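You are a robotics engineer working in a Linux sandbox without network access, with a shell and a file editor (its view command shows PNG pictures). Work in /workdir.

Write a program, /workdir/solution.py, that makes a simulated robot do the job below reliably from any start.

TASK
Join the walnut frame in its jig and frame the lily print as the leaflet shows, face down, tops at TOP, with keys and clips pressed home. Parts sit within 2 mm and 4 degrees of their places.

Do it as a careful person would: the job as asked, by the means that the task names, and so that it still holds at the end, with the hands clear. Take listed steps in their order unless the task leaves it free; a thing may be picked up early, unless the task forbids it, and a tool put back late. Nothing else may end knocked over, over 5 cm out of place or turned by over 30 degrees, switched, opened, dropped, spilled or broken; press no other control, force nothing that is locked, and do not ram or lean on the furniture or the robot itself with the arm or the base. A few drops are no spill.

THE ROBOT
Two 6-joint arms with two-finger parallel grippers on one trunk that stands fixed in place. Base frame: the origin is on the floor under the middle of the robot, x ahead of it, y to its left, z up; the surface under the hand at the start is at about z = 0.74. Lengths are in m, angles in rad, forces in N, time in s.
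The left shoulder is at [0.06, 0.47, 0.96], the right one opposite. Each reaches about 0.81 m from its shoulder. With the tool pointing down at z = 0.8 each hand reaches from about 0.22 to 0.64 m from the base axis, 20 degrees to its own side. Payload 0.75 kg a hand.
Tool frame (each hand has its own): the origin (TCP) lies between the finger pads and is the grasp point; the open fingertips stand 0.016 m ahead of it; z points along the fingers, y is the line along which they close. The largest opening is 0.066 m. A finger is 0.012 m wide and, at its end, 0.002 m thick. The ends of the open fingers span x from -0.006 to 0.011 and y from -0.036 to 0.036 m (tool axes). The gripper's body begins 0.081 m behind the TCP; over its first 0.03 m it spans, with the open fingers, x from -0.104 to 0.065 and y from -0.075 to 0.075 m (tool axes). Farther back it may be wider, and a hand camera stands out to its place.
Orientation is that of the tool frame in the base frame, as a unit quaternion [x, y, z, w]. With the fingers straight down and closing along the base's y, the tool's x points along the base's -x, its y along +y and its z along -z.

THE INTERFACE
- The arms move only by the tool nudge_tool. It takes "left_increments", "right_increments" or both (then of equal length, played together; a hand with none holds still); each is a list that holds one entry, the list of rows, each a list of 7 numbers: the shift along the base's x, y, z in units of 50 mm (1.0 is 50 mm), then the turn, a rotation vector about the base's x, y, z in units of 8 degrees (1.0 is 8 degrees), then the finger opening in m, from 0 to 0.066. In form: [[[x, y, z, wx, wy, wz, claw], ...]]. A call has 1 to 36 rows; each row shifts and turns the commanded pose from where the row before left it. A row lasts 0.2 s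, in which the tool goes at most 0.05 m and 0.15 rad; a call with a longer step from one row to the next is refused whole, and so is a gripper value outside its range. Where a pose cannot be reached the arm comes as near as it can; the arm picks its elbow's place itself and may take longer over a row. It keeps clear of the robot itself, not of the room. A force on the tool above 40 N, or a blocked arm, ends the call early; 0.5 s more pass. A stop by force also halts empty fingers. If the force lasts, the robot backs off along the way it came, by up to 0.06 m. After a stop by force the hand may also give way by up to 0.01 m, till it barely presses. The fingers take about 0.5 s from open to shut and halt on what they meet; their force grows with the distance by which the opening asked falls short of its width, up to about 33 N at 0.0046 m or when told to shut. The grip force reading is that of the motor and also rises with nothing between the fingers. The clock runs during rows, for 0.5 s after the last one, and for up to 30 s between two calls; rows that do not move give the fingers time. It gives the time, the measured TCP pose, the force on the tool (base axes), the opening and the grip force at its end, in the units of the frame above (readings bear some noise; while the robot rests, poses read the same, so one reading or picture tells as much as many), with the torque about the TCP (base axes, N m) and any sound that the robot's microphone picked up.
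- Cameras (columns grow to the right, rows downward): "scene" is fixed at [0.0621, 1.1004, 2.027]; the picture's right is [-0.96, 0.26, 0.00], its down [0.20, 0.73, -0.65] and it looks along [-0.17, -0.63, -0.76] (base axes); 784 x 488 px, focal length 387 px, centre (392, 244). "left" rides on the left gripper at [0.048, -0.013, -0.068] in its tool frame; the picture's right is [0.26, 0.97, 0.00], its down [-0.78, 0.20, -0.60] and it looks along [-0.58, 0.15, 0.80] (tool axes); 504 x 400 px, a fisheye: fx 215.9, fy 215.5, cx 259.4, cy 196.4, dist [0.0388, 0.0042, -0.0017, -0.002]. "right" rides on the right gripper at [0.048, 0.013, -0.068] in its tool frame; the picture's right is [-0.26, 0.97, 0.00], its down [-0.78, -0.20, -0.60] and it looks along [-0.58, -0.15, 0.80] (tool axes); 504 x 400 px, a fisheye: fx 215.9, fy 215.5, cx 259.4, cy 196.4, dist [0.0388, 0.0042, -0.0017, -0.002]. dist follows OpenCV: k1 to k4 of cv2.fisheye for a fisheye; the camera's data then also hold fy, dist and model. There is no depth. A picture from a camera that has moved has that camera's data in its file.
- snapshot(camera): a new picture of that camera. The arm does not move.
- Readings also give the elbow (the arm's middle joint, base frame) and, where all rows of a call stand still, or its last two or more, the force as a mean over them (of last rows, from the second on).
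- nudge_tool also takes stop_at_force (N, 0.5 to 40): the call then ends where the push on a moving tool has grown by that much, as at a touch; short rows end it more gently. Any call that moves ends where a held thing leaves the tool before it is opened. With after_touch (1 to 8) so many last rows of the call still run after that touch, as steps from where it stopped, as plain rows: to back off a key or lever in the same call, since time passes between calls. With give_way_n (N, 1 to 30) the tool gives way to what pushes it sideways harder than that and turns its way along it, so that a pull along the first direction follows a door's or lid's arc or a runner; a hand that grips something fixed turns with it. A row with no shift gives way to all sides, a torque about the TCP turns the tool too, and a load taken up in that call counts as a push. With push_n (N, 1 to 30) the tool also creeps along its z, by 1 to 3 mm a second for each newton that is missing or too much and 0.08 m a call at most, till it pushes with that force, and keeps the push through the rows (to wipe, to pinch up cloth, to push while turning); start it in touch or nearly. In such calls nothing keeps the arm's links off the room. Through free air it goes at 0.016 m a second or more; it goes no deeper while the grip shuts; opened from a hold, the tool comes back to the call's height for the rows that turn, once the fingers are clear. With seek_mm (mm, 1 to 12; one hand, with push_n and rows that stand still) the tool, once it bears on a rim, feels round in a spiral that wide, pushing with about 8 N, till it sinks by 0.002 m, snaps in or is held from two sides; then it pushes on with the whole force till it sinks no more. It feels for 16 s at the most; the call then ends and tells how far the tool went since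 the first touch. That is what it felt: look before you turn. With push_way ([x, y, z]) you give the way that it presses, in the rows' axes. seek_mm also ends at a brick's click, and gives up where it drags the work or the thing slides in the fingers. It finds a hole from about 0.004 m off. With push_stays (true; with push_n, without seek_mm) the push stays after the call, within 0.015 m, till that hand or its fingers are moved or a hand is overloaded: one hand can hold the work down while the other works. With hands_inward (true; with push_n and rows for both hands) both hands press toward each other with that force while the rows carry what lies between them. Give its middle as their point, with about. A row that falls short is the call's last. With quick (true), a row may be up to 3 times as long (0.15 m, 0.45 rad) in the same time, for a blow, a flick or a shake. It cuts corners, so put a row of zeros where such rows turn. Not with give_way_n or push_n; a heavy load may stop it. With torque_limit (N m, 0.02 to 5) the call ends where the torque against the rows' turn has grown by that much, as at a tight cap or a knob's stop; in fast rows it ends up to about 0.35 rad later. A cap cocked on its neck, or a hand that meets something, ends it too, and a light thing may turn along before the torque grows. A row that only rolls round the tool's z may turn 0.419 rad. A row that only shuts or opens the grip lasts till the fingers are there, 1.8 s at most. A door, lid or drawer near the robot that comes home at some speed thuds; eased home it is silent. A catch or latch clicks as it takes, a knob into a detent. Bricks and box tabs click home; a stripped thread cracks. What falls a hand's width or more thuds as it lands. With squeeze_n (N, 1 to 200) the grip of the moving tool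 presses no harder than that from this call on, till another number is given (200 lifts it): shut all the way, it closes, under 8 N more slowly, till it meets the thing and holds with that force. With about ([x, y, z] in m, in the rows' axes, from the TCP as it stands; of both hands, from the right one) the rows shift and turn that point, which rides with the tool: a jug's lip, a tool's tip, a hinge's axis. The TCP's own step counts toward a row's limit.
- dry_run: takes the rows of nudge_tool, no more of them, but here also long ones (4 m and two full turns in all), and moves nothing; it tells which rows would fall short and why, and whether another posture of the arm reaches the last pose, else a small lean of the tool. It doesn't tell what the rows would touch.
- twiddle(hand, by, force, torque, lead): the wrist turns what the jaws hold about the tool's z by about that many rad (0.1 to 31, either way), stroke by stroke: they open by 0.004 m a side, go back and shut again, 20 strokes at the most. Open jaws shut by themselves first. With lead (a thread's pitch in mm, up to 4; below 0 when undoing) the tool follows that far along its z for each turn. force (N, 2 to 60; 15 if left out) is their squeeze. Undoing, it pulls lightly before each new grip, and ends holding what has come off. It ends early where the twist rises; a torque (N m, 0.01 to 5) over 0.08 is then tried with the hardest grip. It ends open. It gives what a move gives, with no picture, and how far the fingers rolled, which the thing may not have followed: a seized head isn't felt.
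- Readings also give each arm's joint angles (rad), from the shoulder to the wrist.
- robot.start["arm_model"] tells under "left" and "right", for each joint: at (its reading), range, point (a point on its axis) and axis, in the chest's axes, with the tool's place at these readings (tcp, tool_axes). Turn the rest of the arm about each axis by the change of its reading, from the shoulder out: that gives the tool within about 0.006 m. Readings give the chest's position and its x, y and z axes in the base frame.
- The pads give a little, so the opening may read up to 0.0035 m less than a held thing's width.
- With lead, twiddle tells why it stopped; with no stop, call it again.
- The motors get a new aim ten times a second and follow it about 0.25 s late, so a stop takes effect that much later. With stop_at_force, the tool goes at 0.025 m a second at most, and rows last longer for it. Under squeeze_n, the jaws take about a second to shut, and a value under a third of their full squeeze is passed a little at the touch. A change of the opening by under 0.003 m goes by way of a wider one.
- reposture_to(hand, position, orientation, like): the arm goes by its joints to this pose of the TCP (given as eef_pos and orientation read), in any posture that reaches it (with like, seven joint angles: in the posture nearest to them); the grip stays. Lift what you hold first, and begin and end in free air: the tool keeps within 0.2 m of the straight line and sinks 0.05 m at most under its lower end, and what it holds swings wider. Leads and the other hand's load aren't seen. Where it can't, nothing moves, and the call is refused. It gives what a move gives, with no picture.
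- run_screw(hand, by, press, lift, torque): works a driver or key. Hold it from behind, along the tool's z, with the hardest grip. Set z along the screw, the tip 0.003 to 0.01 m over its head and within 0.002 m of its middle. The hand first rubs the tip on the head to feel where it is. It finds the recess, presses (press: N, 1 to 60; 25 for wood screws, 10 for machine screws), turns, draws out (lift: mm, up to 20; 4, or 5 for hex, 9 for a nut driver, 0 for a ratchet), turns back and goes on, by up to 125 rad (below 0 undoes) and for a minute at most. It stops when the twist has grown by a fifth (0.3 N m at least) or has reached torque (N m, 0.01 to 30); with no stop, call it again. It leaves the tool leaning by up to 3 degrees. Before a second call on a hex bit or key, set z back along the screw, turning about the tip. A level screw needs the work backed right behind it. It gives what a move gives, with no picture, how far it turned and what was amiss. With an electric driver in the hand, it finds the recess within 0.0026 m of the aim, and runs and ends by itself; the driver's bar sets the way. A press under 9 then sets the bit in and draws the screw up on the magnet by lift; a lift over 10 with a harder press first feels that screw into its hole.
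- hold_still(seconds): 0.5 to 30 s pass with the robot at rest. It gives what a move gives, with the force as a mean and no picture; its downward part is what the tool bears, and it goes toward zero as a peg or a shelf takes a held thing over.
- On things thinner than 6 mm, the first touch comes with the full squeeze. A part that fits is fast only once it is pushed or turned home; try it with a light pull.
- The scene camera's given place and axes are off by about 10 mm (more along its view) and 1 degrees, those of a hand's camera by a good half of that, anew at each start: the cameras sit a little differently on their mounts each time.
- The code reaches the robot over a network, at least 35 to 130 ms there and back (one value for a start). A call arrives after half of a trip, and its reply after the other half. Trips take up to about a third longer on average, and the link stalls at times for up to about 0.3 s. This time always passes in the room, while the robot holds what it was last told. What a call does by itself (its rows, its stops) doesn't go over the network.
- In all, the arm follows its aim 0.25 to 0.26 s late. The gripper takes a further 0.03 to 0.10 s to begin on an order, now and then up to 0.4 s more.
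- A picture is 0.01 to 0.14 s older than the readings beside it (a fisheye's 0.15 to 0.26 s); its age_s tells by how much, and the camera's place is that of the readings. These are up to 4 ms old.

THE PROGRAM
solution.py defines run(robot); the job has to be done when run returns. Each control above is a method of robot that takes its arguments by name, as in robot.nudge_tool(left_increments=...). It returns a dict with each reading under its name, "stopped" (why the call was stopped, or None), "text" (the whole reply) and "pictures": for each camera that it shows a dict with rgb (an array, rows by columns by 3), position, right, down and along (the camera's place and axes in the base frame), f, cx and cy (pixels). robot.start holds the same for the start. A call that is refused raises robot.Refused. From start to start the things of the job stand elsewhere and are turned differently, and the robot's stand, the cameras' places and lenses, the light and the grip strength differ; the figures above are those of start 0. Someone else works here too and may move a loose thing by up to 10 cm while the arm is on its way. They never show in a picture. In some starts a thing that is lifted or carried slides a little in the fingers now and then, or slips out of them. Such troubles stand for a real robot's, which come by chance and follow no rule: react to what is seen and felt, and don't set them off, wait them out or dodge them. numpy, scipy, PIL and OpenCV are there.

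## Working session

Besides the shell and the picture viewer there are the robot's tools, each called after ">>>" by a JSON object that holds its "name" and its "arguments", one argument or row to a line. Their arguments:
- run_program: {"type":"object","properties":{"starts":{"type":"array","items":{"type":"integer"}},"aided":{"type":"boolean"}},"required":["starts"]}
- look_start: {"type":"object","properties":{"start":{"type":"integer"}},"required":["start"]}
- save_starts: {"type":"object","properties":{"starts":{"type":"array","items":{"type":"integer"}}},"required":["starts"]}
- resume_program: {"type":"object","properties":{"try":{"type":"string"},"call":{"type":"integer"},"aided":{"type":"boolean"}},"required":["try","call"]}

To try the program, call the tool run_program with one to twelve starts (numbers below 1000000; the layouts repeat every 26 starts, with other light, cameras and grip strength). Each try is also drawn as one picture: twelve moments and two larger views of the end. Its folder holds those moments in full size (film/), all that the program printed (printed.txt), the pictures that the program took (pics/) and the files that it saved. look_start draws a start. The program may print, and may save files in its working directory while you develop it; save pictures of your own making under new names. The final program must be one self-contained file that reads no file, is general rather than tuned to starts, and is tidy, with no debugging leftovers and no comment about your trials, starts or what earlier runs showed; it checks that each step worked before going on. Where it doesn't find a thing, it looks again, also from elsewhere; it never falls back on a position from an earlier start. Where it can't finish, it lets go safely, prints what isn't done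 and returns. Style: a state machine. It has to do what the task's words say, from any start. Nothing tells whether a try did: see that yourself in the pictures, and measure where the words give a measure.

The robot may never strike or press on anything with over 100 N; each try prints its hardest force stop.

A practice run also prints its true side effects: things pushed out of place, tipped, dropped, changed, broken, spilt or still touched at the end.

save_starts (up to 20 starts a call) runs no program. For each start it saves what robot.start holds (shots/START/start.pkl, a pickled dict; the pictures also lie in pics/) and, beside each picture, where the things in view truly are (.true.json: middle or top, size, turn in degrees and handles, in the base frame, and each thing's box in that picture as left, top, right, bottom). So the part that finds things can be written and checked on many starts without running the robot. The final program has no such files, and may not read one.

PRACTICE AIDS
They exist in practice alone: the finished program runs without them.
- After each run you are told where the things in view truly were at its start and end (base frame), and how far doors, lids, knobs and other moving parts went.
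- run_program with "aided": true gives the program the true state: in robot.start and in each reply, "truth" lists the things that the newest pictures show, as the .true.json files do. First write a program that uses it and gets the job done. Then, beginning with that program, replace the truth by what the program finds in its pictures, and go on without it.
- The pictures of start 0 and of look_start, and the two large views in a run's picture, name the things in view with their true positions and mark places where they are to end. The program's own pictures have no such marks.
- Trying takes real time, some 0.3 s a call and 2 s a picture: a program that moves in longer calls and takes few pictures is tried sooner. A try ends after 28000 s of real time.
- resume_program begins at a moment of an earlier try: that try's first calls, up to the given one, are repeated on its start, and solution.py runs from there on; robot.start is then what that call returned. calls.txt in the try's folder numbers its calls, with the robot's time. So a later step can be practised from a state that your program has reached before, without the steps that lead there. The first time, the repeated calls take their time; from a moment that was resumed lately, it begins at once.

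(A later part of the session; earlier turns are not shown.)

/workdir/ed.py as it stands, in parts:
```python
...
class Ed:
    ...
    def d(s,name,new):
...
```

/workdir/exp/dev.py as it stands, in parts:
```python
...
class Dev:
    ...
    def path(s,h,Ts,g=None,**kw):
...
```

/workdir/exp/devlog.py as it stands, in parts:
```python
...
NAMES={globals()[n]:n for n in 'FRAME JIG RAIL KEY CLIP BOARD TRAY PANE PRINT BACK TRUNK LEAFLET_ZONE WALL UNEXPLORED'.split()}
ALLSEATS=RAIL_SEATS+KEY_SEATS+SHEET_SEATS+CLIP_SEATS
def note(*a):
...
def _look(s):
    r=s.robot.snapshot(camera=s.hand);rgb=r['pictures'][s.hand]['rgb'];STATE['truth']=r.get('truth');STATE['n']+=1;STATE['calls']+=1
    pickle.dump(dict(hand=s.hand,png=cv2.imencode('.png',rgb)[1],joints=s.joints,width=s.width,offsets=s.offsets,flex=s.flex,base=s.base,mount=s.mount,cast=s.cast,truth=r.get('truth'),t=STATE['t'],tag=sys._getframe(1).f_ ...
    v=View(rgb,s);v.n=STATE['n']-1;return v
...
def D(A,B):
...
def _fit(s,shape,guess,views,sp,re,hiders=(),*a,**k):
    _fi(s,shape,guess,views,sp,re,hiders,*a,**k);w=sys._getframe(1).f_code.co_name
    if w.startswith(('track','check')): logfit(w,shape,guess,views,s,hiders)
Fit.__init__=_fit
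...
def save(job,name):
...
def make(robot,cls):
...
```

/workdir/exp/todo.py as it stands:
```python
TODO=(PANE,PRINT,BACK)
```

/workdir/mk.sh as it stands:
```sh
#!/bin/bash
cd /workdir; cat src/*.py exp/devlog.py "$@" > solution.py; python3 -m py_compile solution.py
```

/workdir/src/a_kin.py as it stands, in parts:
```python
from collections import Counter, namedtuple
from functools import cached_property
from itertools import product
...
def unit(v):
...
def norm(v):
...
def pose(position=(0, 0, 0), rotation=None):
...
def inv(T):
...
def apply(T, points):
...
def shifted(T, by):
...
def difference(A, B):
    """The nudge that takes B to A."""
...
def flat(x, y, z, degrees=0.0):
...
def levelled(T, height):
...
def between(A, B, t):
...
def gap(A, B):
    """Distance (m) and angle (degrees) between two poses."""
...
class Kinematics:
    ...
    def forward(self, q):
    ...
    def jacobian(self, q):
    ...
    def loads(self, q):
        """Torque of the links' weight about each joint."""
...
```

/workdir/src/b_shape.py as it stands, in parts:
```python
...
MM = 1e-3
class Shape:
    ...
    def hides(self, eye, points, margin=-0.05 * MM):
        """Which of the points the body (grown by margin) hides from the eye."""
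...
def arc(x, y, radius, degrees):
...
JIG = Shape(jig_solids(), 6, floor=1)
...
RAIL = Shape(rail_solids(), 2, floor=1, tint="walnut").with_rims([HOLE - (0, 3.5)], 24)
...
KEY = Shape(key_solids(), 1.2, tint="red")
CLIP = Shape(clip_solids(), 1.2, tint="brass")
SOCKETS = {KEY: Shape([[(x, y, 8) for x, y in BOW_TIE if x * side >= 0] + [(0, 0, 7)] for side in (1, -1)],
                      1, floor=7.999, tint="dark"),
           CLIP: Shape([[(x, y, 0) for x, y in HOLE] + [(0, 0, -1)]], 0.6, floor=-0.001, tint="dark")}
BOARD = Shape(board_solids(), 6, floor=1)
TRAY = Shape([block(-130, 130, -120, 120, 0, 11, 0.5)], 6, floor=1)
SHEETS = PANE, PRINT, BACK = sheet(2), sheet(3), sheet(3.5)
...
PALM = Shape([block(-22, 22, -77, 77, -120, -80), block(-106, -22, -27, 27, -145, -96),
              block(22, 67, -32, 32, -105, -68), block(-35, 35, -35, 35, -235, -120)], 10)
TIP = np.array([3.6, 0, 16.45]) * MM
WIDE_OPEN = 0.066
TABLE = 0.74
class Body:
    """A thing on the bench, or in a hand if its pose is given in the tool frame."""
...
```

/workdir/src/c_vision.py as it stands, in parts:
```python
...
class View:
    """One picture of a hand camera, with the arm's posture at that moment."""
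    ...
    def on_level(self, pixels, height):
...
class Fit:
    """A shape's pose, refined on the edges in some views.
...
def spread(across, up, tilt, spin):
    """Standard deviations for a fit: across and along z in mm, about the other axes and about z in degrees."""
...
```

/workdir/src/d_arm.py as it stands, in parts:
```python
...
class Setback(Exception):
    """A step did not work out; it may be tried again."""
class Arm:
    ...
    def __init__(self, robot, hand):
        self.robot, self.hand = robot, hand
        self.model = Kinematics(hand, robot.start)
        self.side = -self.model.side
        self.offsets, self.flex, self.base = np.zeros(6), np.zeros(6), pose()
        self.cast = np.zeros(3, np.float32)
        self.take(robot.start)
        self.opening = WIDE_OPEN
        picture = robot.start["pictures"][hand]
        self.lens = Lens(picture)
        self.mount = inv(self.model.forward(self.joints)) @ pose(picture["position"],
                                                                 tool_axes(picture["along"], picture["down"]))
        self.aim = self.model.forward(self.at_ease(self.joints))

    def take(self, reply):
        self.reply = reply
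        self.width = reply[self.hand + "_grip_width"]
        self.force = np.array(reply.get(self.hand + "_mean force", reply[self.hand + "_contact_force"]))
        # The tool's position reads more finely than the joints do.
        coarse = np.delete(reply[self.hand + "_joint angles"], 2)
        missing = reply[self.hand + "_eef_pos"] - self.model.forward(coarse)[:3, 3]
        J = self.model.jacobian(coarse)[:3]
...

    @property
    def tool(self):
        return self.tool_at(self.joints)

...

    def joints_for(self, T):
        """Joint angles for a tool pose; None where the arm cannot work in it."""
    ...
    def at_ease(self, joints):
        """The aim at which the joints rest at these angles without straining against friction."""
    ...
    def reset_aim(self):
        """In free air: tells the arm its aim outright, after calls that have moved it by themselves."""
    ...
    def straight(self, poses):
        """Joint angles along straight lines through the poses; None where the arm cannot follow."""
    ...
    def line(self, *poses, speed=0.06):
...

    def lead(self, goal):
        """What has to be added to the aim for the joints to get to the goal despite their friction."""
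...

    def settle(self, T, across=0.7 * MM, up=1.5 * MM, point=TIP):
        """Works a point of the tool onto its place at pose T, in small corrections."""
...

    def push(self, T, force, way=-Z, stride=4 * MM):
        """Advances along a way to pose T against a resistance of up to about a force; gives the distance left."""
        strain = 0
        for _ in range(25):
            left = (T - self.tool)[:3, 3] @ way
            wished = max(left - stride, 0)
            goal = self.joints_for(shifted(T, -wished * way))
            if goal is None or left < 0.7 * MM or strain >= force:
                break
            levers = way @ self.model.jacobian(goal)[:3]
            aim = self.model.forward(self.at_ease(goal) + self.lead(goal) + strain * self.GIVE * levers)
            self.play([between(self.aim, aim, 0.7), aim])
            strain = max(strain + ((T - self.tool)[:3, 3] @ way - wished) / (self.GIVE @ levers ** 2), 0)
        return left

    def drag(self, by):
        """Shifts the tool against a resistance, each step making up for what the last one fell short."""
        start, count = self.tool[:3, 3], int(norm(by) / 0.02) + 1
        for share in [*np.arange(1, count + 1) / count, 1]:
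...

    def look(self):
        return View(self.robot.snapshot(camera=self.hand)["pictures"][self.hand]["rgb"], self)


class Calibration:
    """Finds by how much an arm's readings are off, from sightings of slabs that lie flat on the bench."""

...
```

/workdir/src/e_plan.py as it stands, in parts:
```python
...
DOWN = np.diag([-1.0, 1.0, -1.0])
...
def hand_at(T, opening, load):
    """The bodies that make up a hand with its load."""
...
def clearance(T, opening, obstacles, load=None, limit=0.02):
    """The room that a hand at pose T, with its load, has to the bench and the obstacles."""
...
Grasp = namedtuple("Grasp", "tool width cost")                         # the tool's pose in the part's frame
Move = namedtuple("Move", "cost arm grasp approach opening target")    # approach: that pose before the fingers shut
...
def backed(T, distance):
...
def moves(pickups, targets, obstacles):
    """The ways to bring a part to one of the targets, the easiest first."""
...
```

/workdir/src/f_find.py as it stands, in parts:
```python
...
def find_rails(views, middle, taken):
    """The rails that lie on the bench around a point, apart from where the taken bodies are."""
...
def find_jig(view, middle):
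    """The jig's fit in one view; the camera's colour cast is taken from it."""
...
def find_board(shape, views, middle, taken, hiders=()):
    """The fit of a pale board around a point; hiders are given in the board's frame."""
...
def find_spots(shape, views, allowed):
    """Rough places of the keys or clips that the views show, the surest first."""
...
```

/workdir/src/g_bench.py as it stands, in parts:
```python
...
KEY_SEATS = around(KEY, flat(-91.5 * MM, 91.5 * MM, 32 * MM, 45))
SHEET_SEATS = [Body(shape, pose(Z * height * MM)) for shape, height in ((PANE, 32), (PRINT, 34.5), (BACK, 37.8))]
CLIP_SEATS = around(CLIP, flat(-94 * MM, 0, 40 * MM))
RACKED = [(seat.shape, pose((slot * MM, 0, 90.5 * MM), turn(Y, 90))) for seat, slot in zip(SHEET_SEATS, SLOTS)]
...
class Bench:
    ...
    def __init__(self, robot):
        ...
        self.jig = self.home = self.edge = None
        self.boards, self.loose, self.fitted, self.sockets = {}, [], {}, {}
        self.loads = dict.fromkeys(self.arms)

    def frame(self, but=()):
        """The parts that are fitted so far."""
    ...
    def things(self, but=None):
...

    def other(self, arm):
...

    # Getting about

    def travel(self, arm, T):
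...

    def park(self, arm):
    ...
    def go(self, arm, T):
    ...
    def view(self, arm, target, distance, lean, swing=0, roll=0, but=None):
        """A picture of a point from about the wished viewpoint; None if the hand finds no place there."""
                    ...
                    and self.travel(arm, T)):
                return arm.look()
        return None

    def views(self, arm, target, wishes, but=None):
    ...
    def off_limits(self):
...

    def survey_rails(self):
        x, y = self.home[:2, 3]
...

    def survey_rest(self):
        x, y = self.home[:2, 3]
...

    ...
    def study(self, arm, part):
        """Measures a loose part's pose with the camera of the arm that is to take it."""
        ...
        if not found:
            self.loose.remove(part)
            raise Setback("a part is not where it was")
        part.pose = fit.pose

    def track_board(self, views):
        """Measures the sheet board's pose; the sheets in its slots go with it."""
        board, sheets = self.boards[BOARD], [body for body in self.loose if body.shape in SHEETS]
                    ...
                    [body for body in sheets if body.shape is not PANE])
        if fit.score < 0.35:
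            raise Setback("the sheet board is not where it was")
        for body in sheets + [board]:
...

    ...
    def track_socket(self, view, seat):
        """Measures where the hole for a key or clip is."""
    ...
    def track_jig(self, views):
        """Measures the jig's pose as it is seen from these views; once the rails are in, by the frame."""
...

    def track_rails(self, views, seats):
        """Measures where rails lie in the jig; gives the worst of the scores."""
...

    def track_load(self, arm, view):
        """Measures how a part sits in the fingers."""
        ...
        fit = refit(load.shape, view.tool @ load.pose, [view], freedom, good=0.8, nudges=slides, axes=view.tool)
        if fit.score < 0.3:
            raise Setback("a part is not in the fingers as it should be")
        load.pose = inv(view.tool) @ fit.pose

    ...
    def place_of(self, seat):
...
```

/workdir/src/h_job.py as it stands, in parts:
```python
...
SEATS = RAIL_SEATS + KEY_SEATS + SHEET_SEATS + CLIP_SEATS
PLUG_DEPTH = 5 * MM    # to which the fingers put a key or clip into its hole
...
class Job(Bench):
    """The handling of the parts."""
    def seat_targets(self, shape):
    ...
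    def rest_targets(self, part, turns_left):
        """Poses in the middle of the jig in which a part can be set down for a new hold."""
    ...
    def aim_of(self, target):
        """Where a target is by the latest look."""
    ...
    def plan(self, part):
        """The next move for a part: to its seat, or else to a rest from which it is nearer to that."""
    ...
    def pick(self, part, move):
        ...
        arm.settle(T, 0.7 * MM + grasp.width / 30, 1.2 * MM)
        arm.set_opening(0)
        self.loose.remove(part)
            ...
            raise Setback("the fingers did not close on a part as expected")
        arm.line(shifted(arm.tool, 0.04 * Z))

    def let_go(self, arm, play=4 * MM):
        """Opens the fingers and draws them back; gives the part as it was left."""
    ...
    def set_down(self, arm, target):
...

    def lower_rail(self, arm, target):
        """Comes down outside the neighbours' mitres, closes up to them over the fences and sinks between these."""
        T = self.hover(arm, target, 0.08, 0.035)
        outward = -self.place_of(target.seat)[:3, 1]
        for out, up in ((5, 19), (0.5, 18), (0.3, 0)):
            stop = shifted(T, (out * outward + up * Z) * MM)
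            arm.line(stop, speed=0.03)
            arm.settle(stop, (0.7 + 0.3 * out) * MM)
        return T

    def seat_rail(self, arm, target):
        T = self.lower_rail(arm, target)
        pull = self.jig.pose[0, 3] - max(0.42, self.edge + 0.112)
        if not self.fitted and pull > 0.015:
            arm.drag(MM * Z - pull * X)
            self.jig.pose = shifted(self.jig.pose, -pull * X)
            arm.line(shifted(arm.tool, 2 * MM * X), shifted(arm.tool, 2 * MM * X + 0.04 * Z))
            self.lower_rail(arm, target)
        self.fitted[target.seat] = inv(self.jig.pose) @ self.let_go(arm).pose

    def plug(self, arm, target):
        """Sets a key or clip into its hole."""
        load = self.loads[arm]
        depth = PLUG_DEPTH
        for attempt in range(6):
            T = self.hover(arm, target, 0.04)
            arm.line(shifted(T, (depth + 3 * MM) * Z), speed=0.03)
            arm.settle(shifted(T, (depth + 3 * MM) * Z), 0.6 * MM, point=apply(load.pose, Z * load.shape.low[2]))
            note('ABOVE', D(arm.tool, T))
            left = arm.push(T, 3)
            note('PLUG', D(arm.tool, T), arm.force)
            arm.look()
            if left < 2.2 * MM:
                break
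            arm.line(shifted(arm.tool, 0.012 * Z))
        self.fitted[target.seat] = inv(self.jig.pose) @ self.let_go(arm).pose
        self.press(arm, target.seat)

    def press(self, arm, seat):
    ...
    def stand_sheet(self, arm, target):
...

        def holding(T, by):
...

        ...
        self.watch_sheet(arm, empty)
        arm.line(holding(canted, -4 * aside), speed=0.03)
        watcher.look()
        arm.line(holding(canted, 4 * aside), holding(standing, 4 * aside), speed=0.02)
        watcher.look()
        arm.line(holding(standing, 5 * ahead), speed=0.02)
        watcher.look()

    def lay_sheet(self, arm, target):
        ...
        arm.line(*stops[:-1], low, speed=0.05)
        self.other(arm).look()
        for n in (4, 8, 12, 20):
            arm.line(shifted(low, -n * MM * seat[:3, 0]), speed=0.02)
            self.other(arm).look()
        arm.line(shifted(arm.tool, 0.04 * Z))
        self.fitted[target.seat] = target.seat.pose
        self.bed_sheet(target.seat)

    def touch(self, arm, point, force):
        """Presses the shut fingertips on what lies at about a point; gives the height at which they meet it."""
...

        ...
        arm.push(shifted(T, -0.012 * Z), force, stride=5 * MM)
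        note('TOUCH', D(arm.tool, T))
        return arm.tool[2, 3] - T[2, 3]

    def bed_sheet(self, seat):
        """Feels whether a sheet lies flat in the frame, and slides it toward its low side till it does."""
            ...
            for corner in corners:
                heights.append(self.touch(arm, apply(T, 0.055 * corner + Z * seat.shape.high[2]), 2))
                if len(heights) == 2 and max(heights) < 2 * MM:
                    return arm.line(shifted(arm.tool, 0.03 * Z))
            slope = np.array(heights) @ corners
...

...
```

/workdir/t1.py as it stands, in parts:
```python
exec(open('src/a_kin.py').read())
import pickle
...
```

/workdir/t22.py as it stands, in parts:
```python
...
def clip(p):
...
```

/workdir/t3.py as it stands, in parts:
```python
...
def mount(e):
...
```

View /workdir/v/a.png

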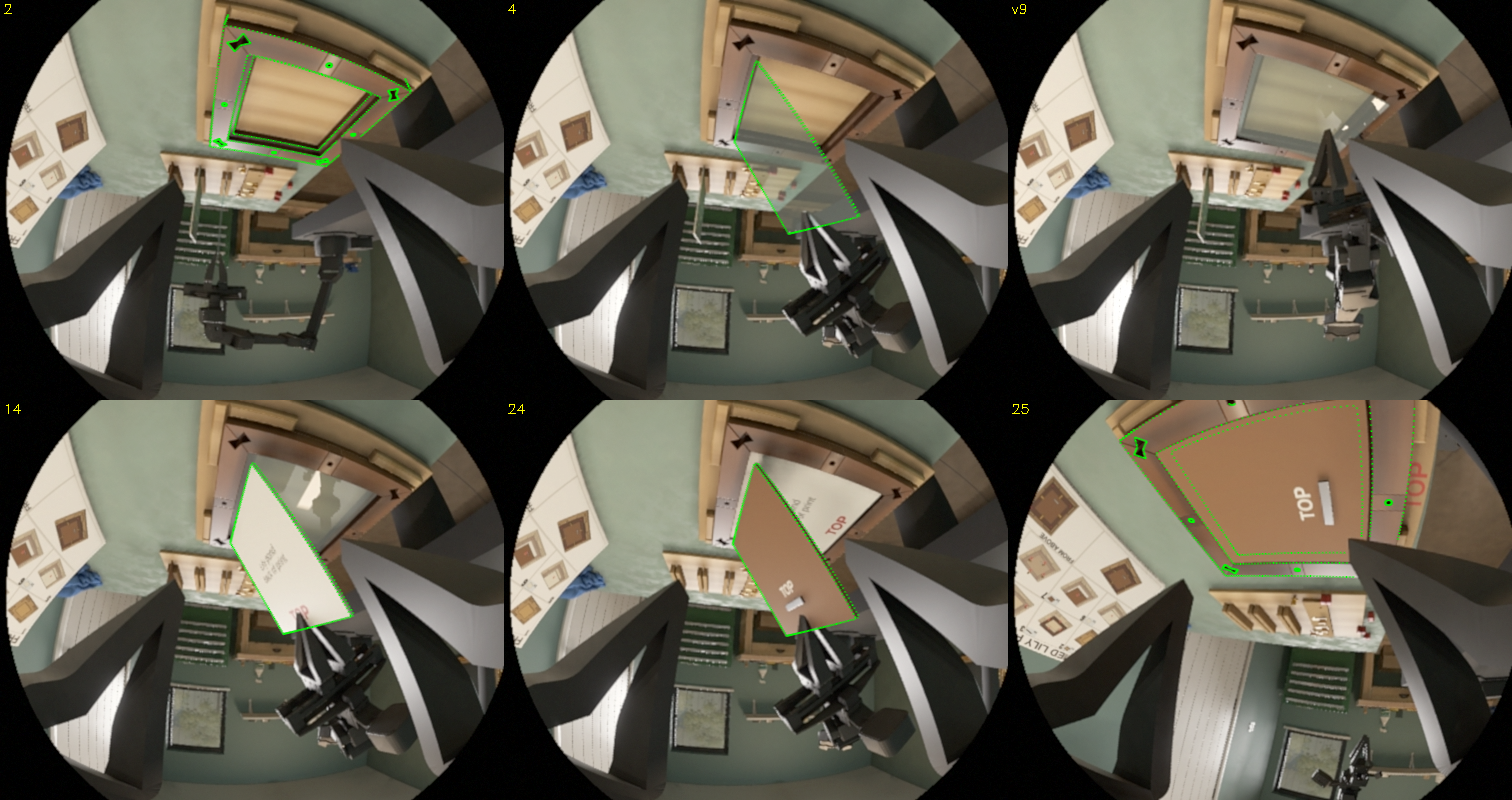

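```bash
cd /workdir && cat > /tmp/p.py <<'EOF'
import sys;sys.path.insert(0,'/workdir')
from ed import *
with Ed('a_kin.py') as e:
    e.r("from functools import","from enum import Enum\nfrom functools import")
with Ed('d_arm.py') as e:
    e.d('push','''
    def push(self, T, force, way=-Z, stride=4 * MM):
        """Advances along a way to pose T against a resistance of up to about a force; gives the distance left."""
        strain, left = 0, (T - self.tool)[:3, 3] @ way
        for step in range(25):
            before, wished = left, max(left - stride, 0)
            goal = self.joints_for(shifted(T, -wished * way))
            if goal is None or left < 0.7 * MM:
                break
            levers = way @ self.model.jacobian(goal)[:3]
            aim = self.model.forward(self.at_ease(goal) + self.lead(goal) + strain * self.GIVE * levers)
            self.play([between(self.aim, aim, 0.7), aim])
            left = (T - self.tool)[:3, 3] @ way
            strain = np.clip(strain + (left - wished) / (self.GIVE @ levers ** 2), 0, force)
            if step and strain == force and before - left < MM:
                break
        return left
''')
    e.r('''        self.reply = reply
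''','''        self.reply = reply
        self.listen(reply)
''')
    e.r('''    @property
    def tool(self):''','''    def listen(self, reply):
        self.snaps += any("heard" in line and ("snap" in line or "click" in line) for line in reply["text"].split("\\n"))

    @property
    def tool(self):''')
    e.r("self.cast = np.zeros(3, np.float32)\n","self.cast, self.snaps = np.zeros(3, np.float32), 0\n")
    e.d('play','''
    def play(self, aims):
        """Sends the tool's aim through these poses, a row or more for each."""
        rows = []
        for aim in aims:
            distance, degrees = gap(self.aim, aim)
            count = int(max(distance / self.ROW_SHIFT, degrees / self.ROW_TURN)) + 1
            step = difference(aim, self.aim) / count / np.repeat([0.05, np.radians(8)], 3)
            rows += [step.tolist() + [float(self.opening)]] * count
            self.aim = aim
        for first in range(0, len(rows), 36):
            self.take(self.robot.nudge_tool(**{self.hand + "_increments": [rows[first:first + 36]]}))
            if self.reply["stopped"] or "stopped in row" in self.reply["text"] or "out of reach" in self.reply["text"]:
                self.aim = self.model.forward(self.at_ease(self.joints))
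                raise Setback("the %s arm was stopped on its way" % self.hand)
''')
    e.d('set_opening','''
    def set_opening(self, opening):
        self.opening = opening
        self.play([self.aim] * (int(abs(opening - self.width) / 0.03) + 1))
''')
    e.d('look','''
    def look(self):
        reply = self.robot.snapshot(camera=self.hand)
        self.listen(reply)
        return View(reply["pictures"][self.hand]["rgb"], self)
''')
    e.r('''    def lead(self, goal):''','''    def rise(self, height):
        """Lifts the tool, drawing it toward the shoulder where the reach is short."""
        inward = unit((self.model.shoulder - self.tool[:3, 3]) * (1, 1, 0))
        stops = [shifted(self.tool, height * (Z + slant * inward)) for slant in (0, 0.3, 1)]
        self.line(next((T for T in stops if self.straight([self.tool, T])), stops[0]))

    def lead(self, goal):''')
with Ed('g_bench.py') as e:
    e.r("self.boards, self.loose, self.fitted, self.sockets = {}, [], {}, {}","self.boards, self.loose, self.fitted, self.sockets, self.decoys = {}, [], {}, {}, []")
    e.r('''    # Getting about
''','''    def nearer_arm(self, point):
        return self.left if point[1] > self.home[1, 3] + 0.12 else self.right

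    # Getting about
''')
    e.d('replace','')
    e.d('survey_rails','''
    def survey_right(self):
        x, y = self.home[:2, 3]
        views = [self.view(self.right, np.array([x, y - aside, TABLE]), *wish) for aside, *wish in
                 ((0.24, 0.36, 15, -20), (0.43, 0.36, 15), (0.44, 0.28, 10, 0, 90), (0.24, 0.28, 15, 0, 100))]
        views = [view for view in views if view]
        tray = find_board(TRAY, views, np.array([x, y - 0.3]), self.off_limits())
        if tray.score > 0.45:
            self.boards[TRAY] = Body(TRAY, tray.pose)
        return views
''')
    e.d('survey_rest','''
    def survey_left(self):
        x, y = self.home[:2, 3]
        views = [self.view(self.left, np.array([x + ahead, y + aside, TABLE]), *wish) for ahead, aside, *wish in
                 ((0.04, 0.31, 0.34, 15, 0, 90), (-0.12, 0.22, 0.3, 10, 20), (-0.12, 0.4, 0.3, 10, 10),
                  (-0.1, 0.31, 0.24, 35, 20), (0.04, 0.31, 0.34, 15, 0, -90))]
        views = [view for view in views if view]
        racked = [sheet for sheet, seat in zip(RACKED, SHEET_SEATS) if seat not in self.fitted]
        board = find_board(BOARD, views, np.array([x, y + 0.3]), self.off_limits(), racked[-2:])
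        if board.score < 0.4:
            raise Setback("the sheet board is not to be seen")
        self.boards[BOARD] = Body(BOARD, board.pose)
        self.loose = [body for body in self.loose if body.shape not in SHEETS]
        self.loose += [Body(shape, board.pose @ at) for shape, at in racked]
        return views

    def survey_spot(self, point):
        return self.views(self.nearer_arm(point), np.r_[point[:2], TABLE],
                          [(0.3, 15, -30, 20), (0.3, 15, 30, 60), (0.26, 35, 10)])

    def note_parts(self, shape, views):
        """Adds the loose parts of one kind that the views show."""
        seated = [body for body in self.frame() if body.shape is shape]
        if shape is RAIL:
            middle = np.mean([view.on_level(view.lens.centre - (0, 90), TABLE) for view in views], axis=0)
            found = find_rails(views, middle, self.off_limits()[1:] + seated)
        else:
            x, y = self.home[:2, 3]
            spots = find_spots(shape, views, lambda p: self.edge < p[0] < x + 0.22 and abs(p[1] - y) < 0.6)
            found = [Body(shape, pose(spot - shape.middle)) for spot in spots]
        found = [body for body in found if all(norm(body.middle - other.middle) > 0.012 for other in seated)]
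        found.sort(key=lambda body: sum(norm(body.middle - decoy) < 0.02 for decoy in self.decoys))
        self.loose += found[:4 - len(seated)]
''')
    e.r('''            self.loose.remove(part)
            raise Setback("a part is not where it was")''','''            self.loose.remove(part)
            self.decoys.append(part.middle)
            raise Setback("a part is not where it was")''')
    e.r('''        if fit.score < 0.35:
            raise Setback("the sheet board is not where it was")''','''        if fit.score < 0.3:
            self.loose = [body for body in self.loose if body not in sheets]
            raise Setback("the sheet board is not where it was")''')
    e.r('''    def track_rails(self''','''    def find_jig_again(self):
        """Looks for the jig from above, in case it has been moved."""
        views = self.views(self.right, self.jig.middle, [(0.3, 25, 0, 35)])
        try:
            self.track_jig(views)
        except Setback:
            fit = find_jig(views[0], self.jig.middle)
            turns = [levelled(fit.pose, TABLE) @ flat(0, 0, 0, degrees) for degrees in (0, 90, 180, 270)]
            if fit.score > 0.3:
                self.jig.pose = min(turns, key=lambda T: gap(T, self.jig.pose)[1])
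            self.track_jig(views)

    def track_rails(self''')
    e.d('track_rails','''
    def lies_in_seat(self, seat, views):
        """Whether the views show a rail lying flat in its place."""
        fit = Fit(RAIL, self.place_of(seat), views, spread(3, 1e-3, 1e-3, 1), (4, 3, 2, 1.5, 1.5),
                  [self.jig, *self.frame([seat])], RAIL.tint)
        return fit.score > 0.42 and gap(fit.pose, self.place_of(seat))[0] < 4 * MM
''')
with Ed('h_job.py') as e:
    e.r('''        arm.line(shifted(arm.tool, 0.04 * Z))

    def let_go''','''        arm.rise(0.04)

    def let_go''')
    e.r('''        self.loose.remove(part)
        self.loads[arm] = Body(part.shape, inv(arm.tool) @ part.pose)
        self.loads[arm].pose[1, 3] -= apply(self.loads[arm].pose, apply(grasp.tool, TIP))[1]
        if not max(grasp.width - 5 * MM, 0.15 * MM) < arm.width < grasp.width + 2 * MM:
            raise Setback("the fingers did not close on a part as expected")
''','''        if not max(grasp.width - 4 * MM, 0.3 * MM) < arm.width < grasp.width + 2 * MM:
            arm.set_opening(move.opening)
            arm.line(backed(T, 0.03))
            raise Setback("the fingers did not close on a part as expected")
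        self.loose.remove(part)
        self.loads[arm] = load = Body(part.shape, inv(arm.tool) @ part.pose @ move.approach @ inv(grasp.tool))
        load.pose[1, 3] -= apply(load.pose, apply(grasp.tool, TIP))[1]
''')
    e.d('hover','''
    def lookout(self, arm, target, height):
        """A tool pose with the load over its target, drawn aside so far that it hides no hole from the camera."""
        load = self.loads[arm]
        T = shifted(self.aim_of(target) @ inv(load.pose), height * Z)
        if target.seat and load.shape in SOCKETS:
            hole = apply(self.place_of(target.seat), SOCKETS[load.shape].vertices)
            for _ in range(8):
                eye = apply(T, arm.mount[:3, 3])
                if any(shape.hides(apply(inv(at), eye), apply(inv(at), hole), 2 * MM).any()
                       for shape, at in hand_at(T, arm.width, load) if shape is not PALM):
                    T = shifted(T, -6 * MM * unit(T[:3, 0] * (1, 1, 0)))
        return T

    def hover(self, arm, target, *heights):
        """Brings the load over a target and measures both; gives the tool pose that puts it there."""
        views = []
        for height in heights:
            T = self.lookout(arm, target, height)
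            if gap(arm.tool, T)[0] < 0.06 and gap(arm.tool, T)[1] < 25:
                arm.line(T)
            else:
                self.go(arm, T)
            views.append(arm.look())
            self.track_load(arm, views[-1])
            self.track_jig(views)
        if target.seat in KEY_SEATS + CLIP_SEATS:
            self.track_socket(views[-1], target.seat)
        T = self.aim_of(target) @ inv(self.loads[arm].pose)
        if clearance(shifted(T, 2.5 * MM * Z), arm.width, self.things(), limit=MM) < 0:
            raise Setback("a part has slid too far in the fingers")
        return T

    def misfit(self, arm, target):
        """The held part's pose in the frame of its target, by a new look."""
        self.track_load(arm, arm.look())
        return inv(self.aim_of(target)) @ arm.tool @ self.loads[arm].pose
''')
    e.d('lower_rail','''
    def lower_rail(self, arm, target):
        """Comes down outside the neighbours' mitres, closes up to them over the fences and sinks between these."""
        for _ in range(4):
            T = self.hover(arm, target, 0.08, 0.035)
            outward = -self.place_of(target.seat)[:3, 1]
            for out, up in ((5, 19), (0.5, 18), (0.3, 0)):
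                stop = shifted(T, (out * outward + up * Z) * MM)
                arm.line(stop, speed=0.03)
                if arm.tool[2, 3] < stop[2, 3] + 5 * MM:
                    arm.settle(stop, (0.7 + 0.3 * out) * MM)
            if apply(self.misfit(arm, target), [(-0.1, 0, 0), (0.1, 0, 0)])[:, 2].max() < 6 * MM:
                return
            arm.rise(0.04)
        raise Setback("a rail does not sink into the jig")
''')
    e.d('seat_rail','''
    def seat_rail(self, arm, target):
        """Lays a rail into the jig; the first one also serves to draw the jig within good reach."""
        self.lower_rail(arm, target)
        pull = self.jig.pose[0, 3] - max(0.42, self.edge + 0.112)
        if not self.fitted and pull > 0.015:
            arm.drag(MM * Z - pull * X)
            self.jig.pose = shifted(self.jig.pose, -pull * X)
            arm.line(shifted(arm.tool, 2 * MM * X), shifted(arm.tool, 2 * MM * X + 0.04 * Z))
            self.lower_rail(arm, target)
        self.let_go(arm)
''')
    e.d('plug','''
    def plug(self, arm, target):
        """Sets a key or clip into its hole, feeling round for it if need be."""
        load = self.loads[arm]
        foot = Z * load.shape.low[2]
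        for aside in [(0, 0)] * 2 + arc(0, 0, 1.3 * MM, (0, 180, 90, 270)) + arc(0, 0, 2.2 * MM, (45, 225, 135, 315)):
            T = shifted(self.hover(arm, target, 0.025), (*aside, 0))
            above = shifted(T, (PLUG_DEPTH + 3 * MM) * Z)
            arm.line(shifted(above, 5 * MM * Z), above, speed=0.03)
            arm.settle(above, 0.6 * MM, point=apply(load.pose, foot))
            arm.push(T, 3)
            if apply(self.misfit(arm, target), foot)[2] - foot[2] < 2.2 * MM:
                if load.shape is CLIP:
                    arm.push(shifted(arm.tool, -0.01 * Z), 12)
                return self.let_go(arm)
            arm.rise(0.01)
        raise Setback("a part does not find its hole")
''')
    e.d('press','')
    e.r('''        arm.line(holding(canted, -4 * aside), speed=0.03)
        watcher.look()
        arm.line(holding(canted, 4 * aside), holding(standing, 4 * aside), speed=0.02)
        watcher.look()
        arm.line(holding(standing, 5 * ahead), speed=0.02)
        watcher.look()
''','''        arm.line(holding(canted, -4 * aside), speed=0.03)
        arm.line(holding(canted, 4 * aside), holding(standing, 4 * aside), speed=0.02)
        arm.line(holding(standing, 5 * ahead), speed=0.02)
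''')
    e.r('''        self.other(arm).look()
        for n in (4, 8, 12, 20):
            arm.line(shifted(low, -n * MM * seat[:3, 0]), speed=0.02)
            self.other(arm).look()
        arm.line(shifted(arm.tool, 0.04 * Z))
        self.fitted[target.seat] = target.seat.pose
        self.bed_sheet(target.seat)
''','''        arm.line(shifted(low, -0.018 * seat[:3, 0]), speed=0.008)
        arm.rise(0.04)
''')
    e.r('''        note('TOUCH', D(arm.tool, T))\n''','')
    e.r("return arm.line(shifted(arm.tool, 0.03 * Z))","return arm.rise(0.03)")
    e.r('''            arm.look()
            arm.line(shifted(arm.tool, 0.03 * Z))
''','''            arm.rise(0.03)
''')
    e.r("seat.shape.high[2]), 2))","seat.shape.high[2]), 3))")
    e.d('advance','''
    def press_home(self, seat):
        """Presses on a key or clip with the shut fingertips; tells whether it is home then."""
        arm, snaps = self.right, self.right.snaps
        proud = self.touch(arm, apply(self.place_of(seat), Z * seat.shape.high[2]), 18)
        arm.rise(0.03)
        return proud < (3.5 if arm.snaps > snaps else 1.5) * MM

    def push_jig_back(self):
        """Pushes the jig toward where it stood, with the open fingers on its near edge."""
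        arm, jig = self.right, self.jig.pose
        arm.opening = WIDE_OPEN
        R = jig[:3, :3] @ DOWN
        T = pose(apply(jig, (JIG.low[0] - 0.016, 0, 6 * MM)) - R @ TIP, R)
        self.go(arm, shifted(T, 0.06 * Z))
        arm.line(T)
        arm.drag((self.home - jig)[:3, 3] * (1, 1, 0) + 0.008 * X)
        arm.line(shifted(arm.tool, -0.008 * X), shifted(arm.tool, 0.07 * Z - 0.008 * X))
        self.jig.pose = pose(self.home[:3, 3], jig[:3, :3])

    def fetch(self, part):
        """Measures a loose part and picks it up; gives the move that it is picked up for."""
        arm = self.nearer_arm(part.middle)
        for _ in range(2):
            arm.opening = WIDE_OPEN
            self.study(arm, part)
            move = self.plan(part)
            if move.arm is arm:
                break
            arm = move.arm
        self.pick(part, move)
        return move

    def way_out(self, arm):
        """A rest on the jig for a part as it sits in the fingers now; None if there is none."""
        load = self.loads[arm]
        hold = Move(0, arm, Grasp(inv(load.pose), arm.width, 0), None, None, None)
        return next((move.target for turns in range(3)
                     for move in moves([hold], list(self.rest_targets(load, turns)), self.things())), None)

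    def put_down(self, arm):
        """Lowers the load onto whatever is under it, and lets go."""
        T = arm.tool
        while (clearance(shifted(T, -0.01 * Z), arm.width, self.things(), self.loads[arm]) > 0
               and arm.straight([T, shifted(T, -0.01 * Z)])):
            T = shifted(T, -0.004 * Z)
        arm.line(T)
        arm.push(shifted(T, -0.02 * Z), 2)
        self.loose.append(self.let_go(arm))
''')
open('/workdir/src/i_run.py','w').write('''

# ------------------------------------------------------- the state machine

State = Enum("State", "CALIBRATE SURVEY CHOOSE SEARCH PICK PLACE SECURE RETURN_JIG RECOVER GIVE_UP DONE")
PART_NAMES = {RAIL: "rail", KEY: "key", PANE: "pane", PRINT: "print", BACK: "back", CLIP: "clip"}
PATIENCE = 16    # setbacks and new holds that one part may cost


class Framer:
    """Works through the leaflet's steps. Each state is a method that returns the next state."""

    def __init__(self, robot, job):
        self.troubles, self.job = (Setback, robot.Refused), job
        self.calibrated, self.secured = [], []
        self.part = self.target = self.lost_at = self.reason = None
        self.attempts = self.searches = self.placings = 0

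    def run(self, state=State.CALIBRATE):
        while state is not State.DONE:
            try:
                state = getattr(self, state.name.lower())()
            except self.troubles as trouble:
                self.reason, self.attempts = trouble, self.attempts + 1
                state = State.RECOVER if self.attempts < PATIENCE else State.GIVE_UP

    def wanted(self):
        return next((seat.shape for seat in SEATS if seat not in self.job.fitted), None)

    def carrier(self):
        return next((arm for arm, load in self.job.loads.items() if load), None)

    def calibrate(self):
        for arm in self.job.arms:
            arm.reset_aim()
        for arm in self.job.arms:
            if arm not in self.calibrated:
                self.job.calibrate(arm)
                self.calibrated.append(arm)
        return State.SURVEY

    def survey(self):
        job = self.job
        job.loose = []
        job.note_parts(RAIL, job.survey_right())
        views = job.survey_left()
        for shape in (KEY, CLIP):
            job.note_parts(shape, views)
        job.unexplored = []
        return State.CHOOSE

    def choose(self):
        if self.job.unexplored:
            return State.CALIBRATE
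        if any(seat not in self.secured for seat in self.job.fitted):
            return State.SECURE
        if not self.wanted():
            return State.RETURN_JIG
        self.part = next((body for body in self.job.loose if body.shape is self.wanted()), None)
        return State.PICK if self.part else State.SEARCH

    def search(self):
        """Looks for a missing part: where it was lost, then all over the bench."""
        job, shape = self.job, self.wanted()
        surveys = [job.survey_left, lambda: job.survey_spot(job.jig.middle), job.survey_right]
        if shape in SHEETS:
            job.survey_left()
        elif self.lost_at is not None:
            spot, self.lost_at = self.lost_at, None
            job.note_parts(shape, job.survey_spot(spot))
        else:
            self.searches += 1
            job.note_parts(shape, surveys[(-self.searches if shape is RAIL else self.searches - 1) % 3]())
        if not any(body.shape is shape for body in job.loose):
            raise Setback("a %s is not to be found" % PART_NAMES[shape])
        return State.CHOOSE

    def pick(self):
        job = self.job
        # Should this part make trouble, the others get their turn first.
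        job.loose.sort(key=lambda body: body is self.part)
        self.target, self.placings = None, 0
        self.target = job.fetch(self.part).target
        return State.PLACE

    def place(self):
        job, arm, shape = self.job, self.carrier(), self.part.shape
        self.placings += 1
        if shape in SHEETS:
            self.target = job.seat_targets(shape)[0]
        elif self.placings > 2 or not self.target:
            self.target = job.way_out(arm) if self.placings < 5 else None
        if not self.target:
            job.put_down(arm)
        elif not self.target.seat:
            job.set_down(arm, self.target)
            self.attempts += 1
        else:
            (job.seat_rail if shape is RAIL else job.lay_sheet if shape in SHEETS else job.plug)(arm, self.target)
            job.fitted[self.target.seat] = inv(job.jig.pose) @ job.place_of(self.target.seat)
        return State.CHOOSE if self.attempts < PATIENCE else State.GIVE_UP

    def secure(self):
        """Makes sure of the part that was put in last; if it is not right, it is taken up again."""
        job = self.job
        seat = next(seat for seat in job.fitted if seat not in self.secured)
        if seat.shape is RAIL:
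            job.right.opening = WIDE_OPEN
            views = job.views(job.right, job.place_of(seat)[:3, 3], [(0.2, 25, 0, 0)])
            job.track_jig(views)
            right = job.lies_in_seat(seat, views)
        elif seat.shape in SHEETS:
            job.bed_sheet(seat)
            right = True
        else:
            right = job.press_home(seat)
        if right:
            self.secured.append(seat)
            self.attempts = self.searches = 0
        else:
            job.loose.insert(0, Body(seat.shape, job.jig.pose @ job.fitted.pop(seat)))
            raise Setback("a %s is not home" % PART_NAMES[seat.shape])
        return State.CHOOSE

    def return_jig(self):
        job = self.job
        for _ in range(3):
            job.right.opening = WIDE_OPEN
            job.find_jig_again()
            if job.home[0, 3] - job.jig.pose[0, 3] < 0.012:
                break
            job.push_jig_back()
        for arm in job.arms:
            job.park(arm)
        return State.DONE

    def recover(self):
        """Gets the hands into free air, and notes what they have lost."""
        job = self.job
        for arm in job.arms:
            arm.reset_aim()
            if job.loads[arm] and arm.width < 0.3 * MM:
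                job.loads[arm], self.lost_at = None, arm.tool[:3, 3]
            if clearance(arm.tool, arm.width, job.things(), job.loads[arm]) < 0.012:
                arm.rise(0.03)
        if self.carrier():
            return State.PLACE
        if "jig" in str(self.reason) and not job.unexplored:
            job.find_jig_again()
        return State.CHOOSE

    def give_up(self):
        for arm in self.job.arms:
            try:
                if self.job.loads[arm]:
                    self.job.put_down(arm)
                self.job.park(arm)
            except self.troubles as trouble:
                print("The %s hand is not clear: %s." % (arm.hand, trouble))
        missing = Counter(PART_NAMES[seat.shape] for seat in SEATS if seat not in self.secured)
        print("Gave up: %s. Not done: %s." % (self.reason, ", ".join("%s x %d" % item for item in missing.items())
                                              or "putting the jig back"))
        return State.DONE


def run(robot):
    Framer(robot, Job(robot)).run()
''')
open('/workdir/exp/e12.py','w').write('''
def wrap(cls,name,f):
    o=getattr(cls,name)
    def w(s,*a,**k):
        r=o(s,*a,**k);f(s,r,*a);return r
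    setattr(cls,name,w)
wrap(Job,'misfit',lambda s,r,*a:note('  misfit',D(r,pose())))
wrap(Job,'touch',lambda s,r,*a:note('  touch',r*1e3))
wrap(Job,'note_parts',lambda s,r,S,v:note('FOUND',NAMES[S],[np.round(b.middle*1e3).astype(int).tolist() for b in s.loose if b.shape is S]))
def _sb(s,m): Exception.__init__(s,m);note('SETBACK',m,[sys._getframe(i).f_code.co_name for i in(1,2,3)])
Setback.__init__=_sb
def _ck(s,n): a=s.job.left;a.play([a.aim]);save(s.job,n)
wrap(Framer,'secure',lambda s,r:_ck(s,str(len(s.secured))))
wrap(Framer,'survey',lambda s,r:_ck(s,'0'))
def run(robot):
    job,res=make(robot,Job);f=Framer(robot,job)
    if res: f.calibrated=list(job.arms);f.secured=list(job.fitted)
    SEATS[:]=[s for S in TODO for s in ALLSEATS if s.shape is S]
    try: f.run(State.CHOOSE if res else State.CALIBRATE)
    except Exception as e: note('CRASH',traceback.format_exc()[-700:]);print(repr(e))
    note('END',len(f.secured))
''')
with Ed('exp/devlog.py') as e:
    e.r("w.startswith(('track','check'))","w.startswith(('track','check','lies'))")
    e.r("r=s.robot.snapshot(camera=s.hand);","r=s.robot.snapshot(camera=s.hand);s.listen(r);")
EOF
python3 /tmp/p.py; echo "TODO=(CLIP,KEY)" > exp/todo.py; ./mk.sh exp/e12.py exp/todo.py; grep -h "heard" runs/*/log.txt | sort | uniq | head -5
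```

```text
 556 c369 v26 TEXT None heard: snap
```

>>> {"name": "resume_program", "arguments": {
  "try": "025_start0",
  "call": 466,
  "aided": true
}}

```text
start 0: the program ran to its end; ended at 1825 s after 611 calls; force stops 0; side effects: join jig was pushed out of place; picture: runs/026_start0/film.png
truly, at the start (base frame, m): mitred rail middle [0.516, -0.542, 0.752], turned -23.0 degrees; mitred rail middle [0.549, -0.291, 0.763], turned -174.0 degrees; mitred rail middle [0.515, -0.412, 0.763], turned -13.0 degrees; mitred rail middle [0.501, -0.471, 0.763], turned -13.0 degrees; acrylic pane middle [0.497, 0.249, 0.831], turned -90.0 degrees; lily pond print middle [0.56, 0.249, 0.831], turned -90.0 degrees; hardboard back middle [0.626, 0.249, 0.831], turned -90.0 degrees; dovetail key middle [0.325, 0.35, 0.748], turned 138.0 degrees; retaining clip middle [0.445, 0.31, 0.761], turned 69.0 degrees; dovetail key middle [0.342, 0.278, 0.759], turned -57.0 degrees; retaining clip middle [0.428, 0.274, 0.761], turned -90.0 degrees; dovetail key middle [0.325, 0.229, 0.748], turned -126.0 degrees; retaining clip middle [0.428, 0.224, 0.761], turned -90.0 degrees; dovetail key middle [0.406, 0.143, 0.759], turned 131.0 degrees; retaining clip middle [0.465, 0.154, 0.758], turned -23.0 degrees; squaring jig middle [0.5, -0.066, 0.755], turned -90.0 degrees
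truly, at the end (base frame, m): mitred rail middle [0.333, -0.065, 0.769], turned -92.0 degrees; mitred rail middle [0.515, -0.07, 0.769], turned 88.0 degrees; mitred rail middle [0.422, -0.158, 0.769], turned -2.0 degrees; mitred rail middle [0.427, 0.023, 0.769], turned 178.0 degrees; lily pond print middle [0.425, -0.068, 0.776], turned -92.0 degrees; hardboard back middle [0.425, -0.068, 0.78], turned -92.0 degrees; retaining clip middle [0.337, -0.077, 0.786], turned 111.0 degrees; retaining clip middle [0.427, 0.019, 0.785], turned -179.0 degrees; retaining clip middle [0.422, -0.153, 0.783], turned -3.0 degrees; retaining clip middle [0.425, -0.068, 0.786], turned 24.0 degrees; moulding board middle [0.521, -0.383, 0.745], turned -103.0 degrees; sheet board middle [0.496, 0.249, 0.756], turned -90.0 degrees
Gave up: there is no way to take hold of a part. Not done: clip x 1, key x 4.
```

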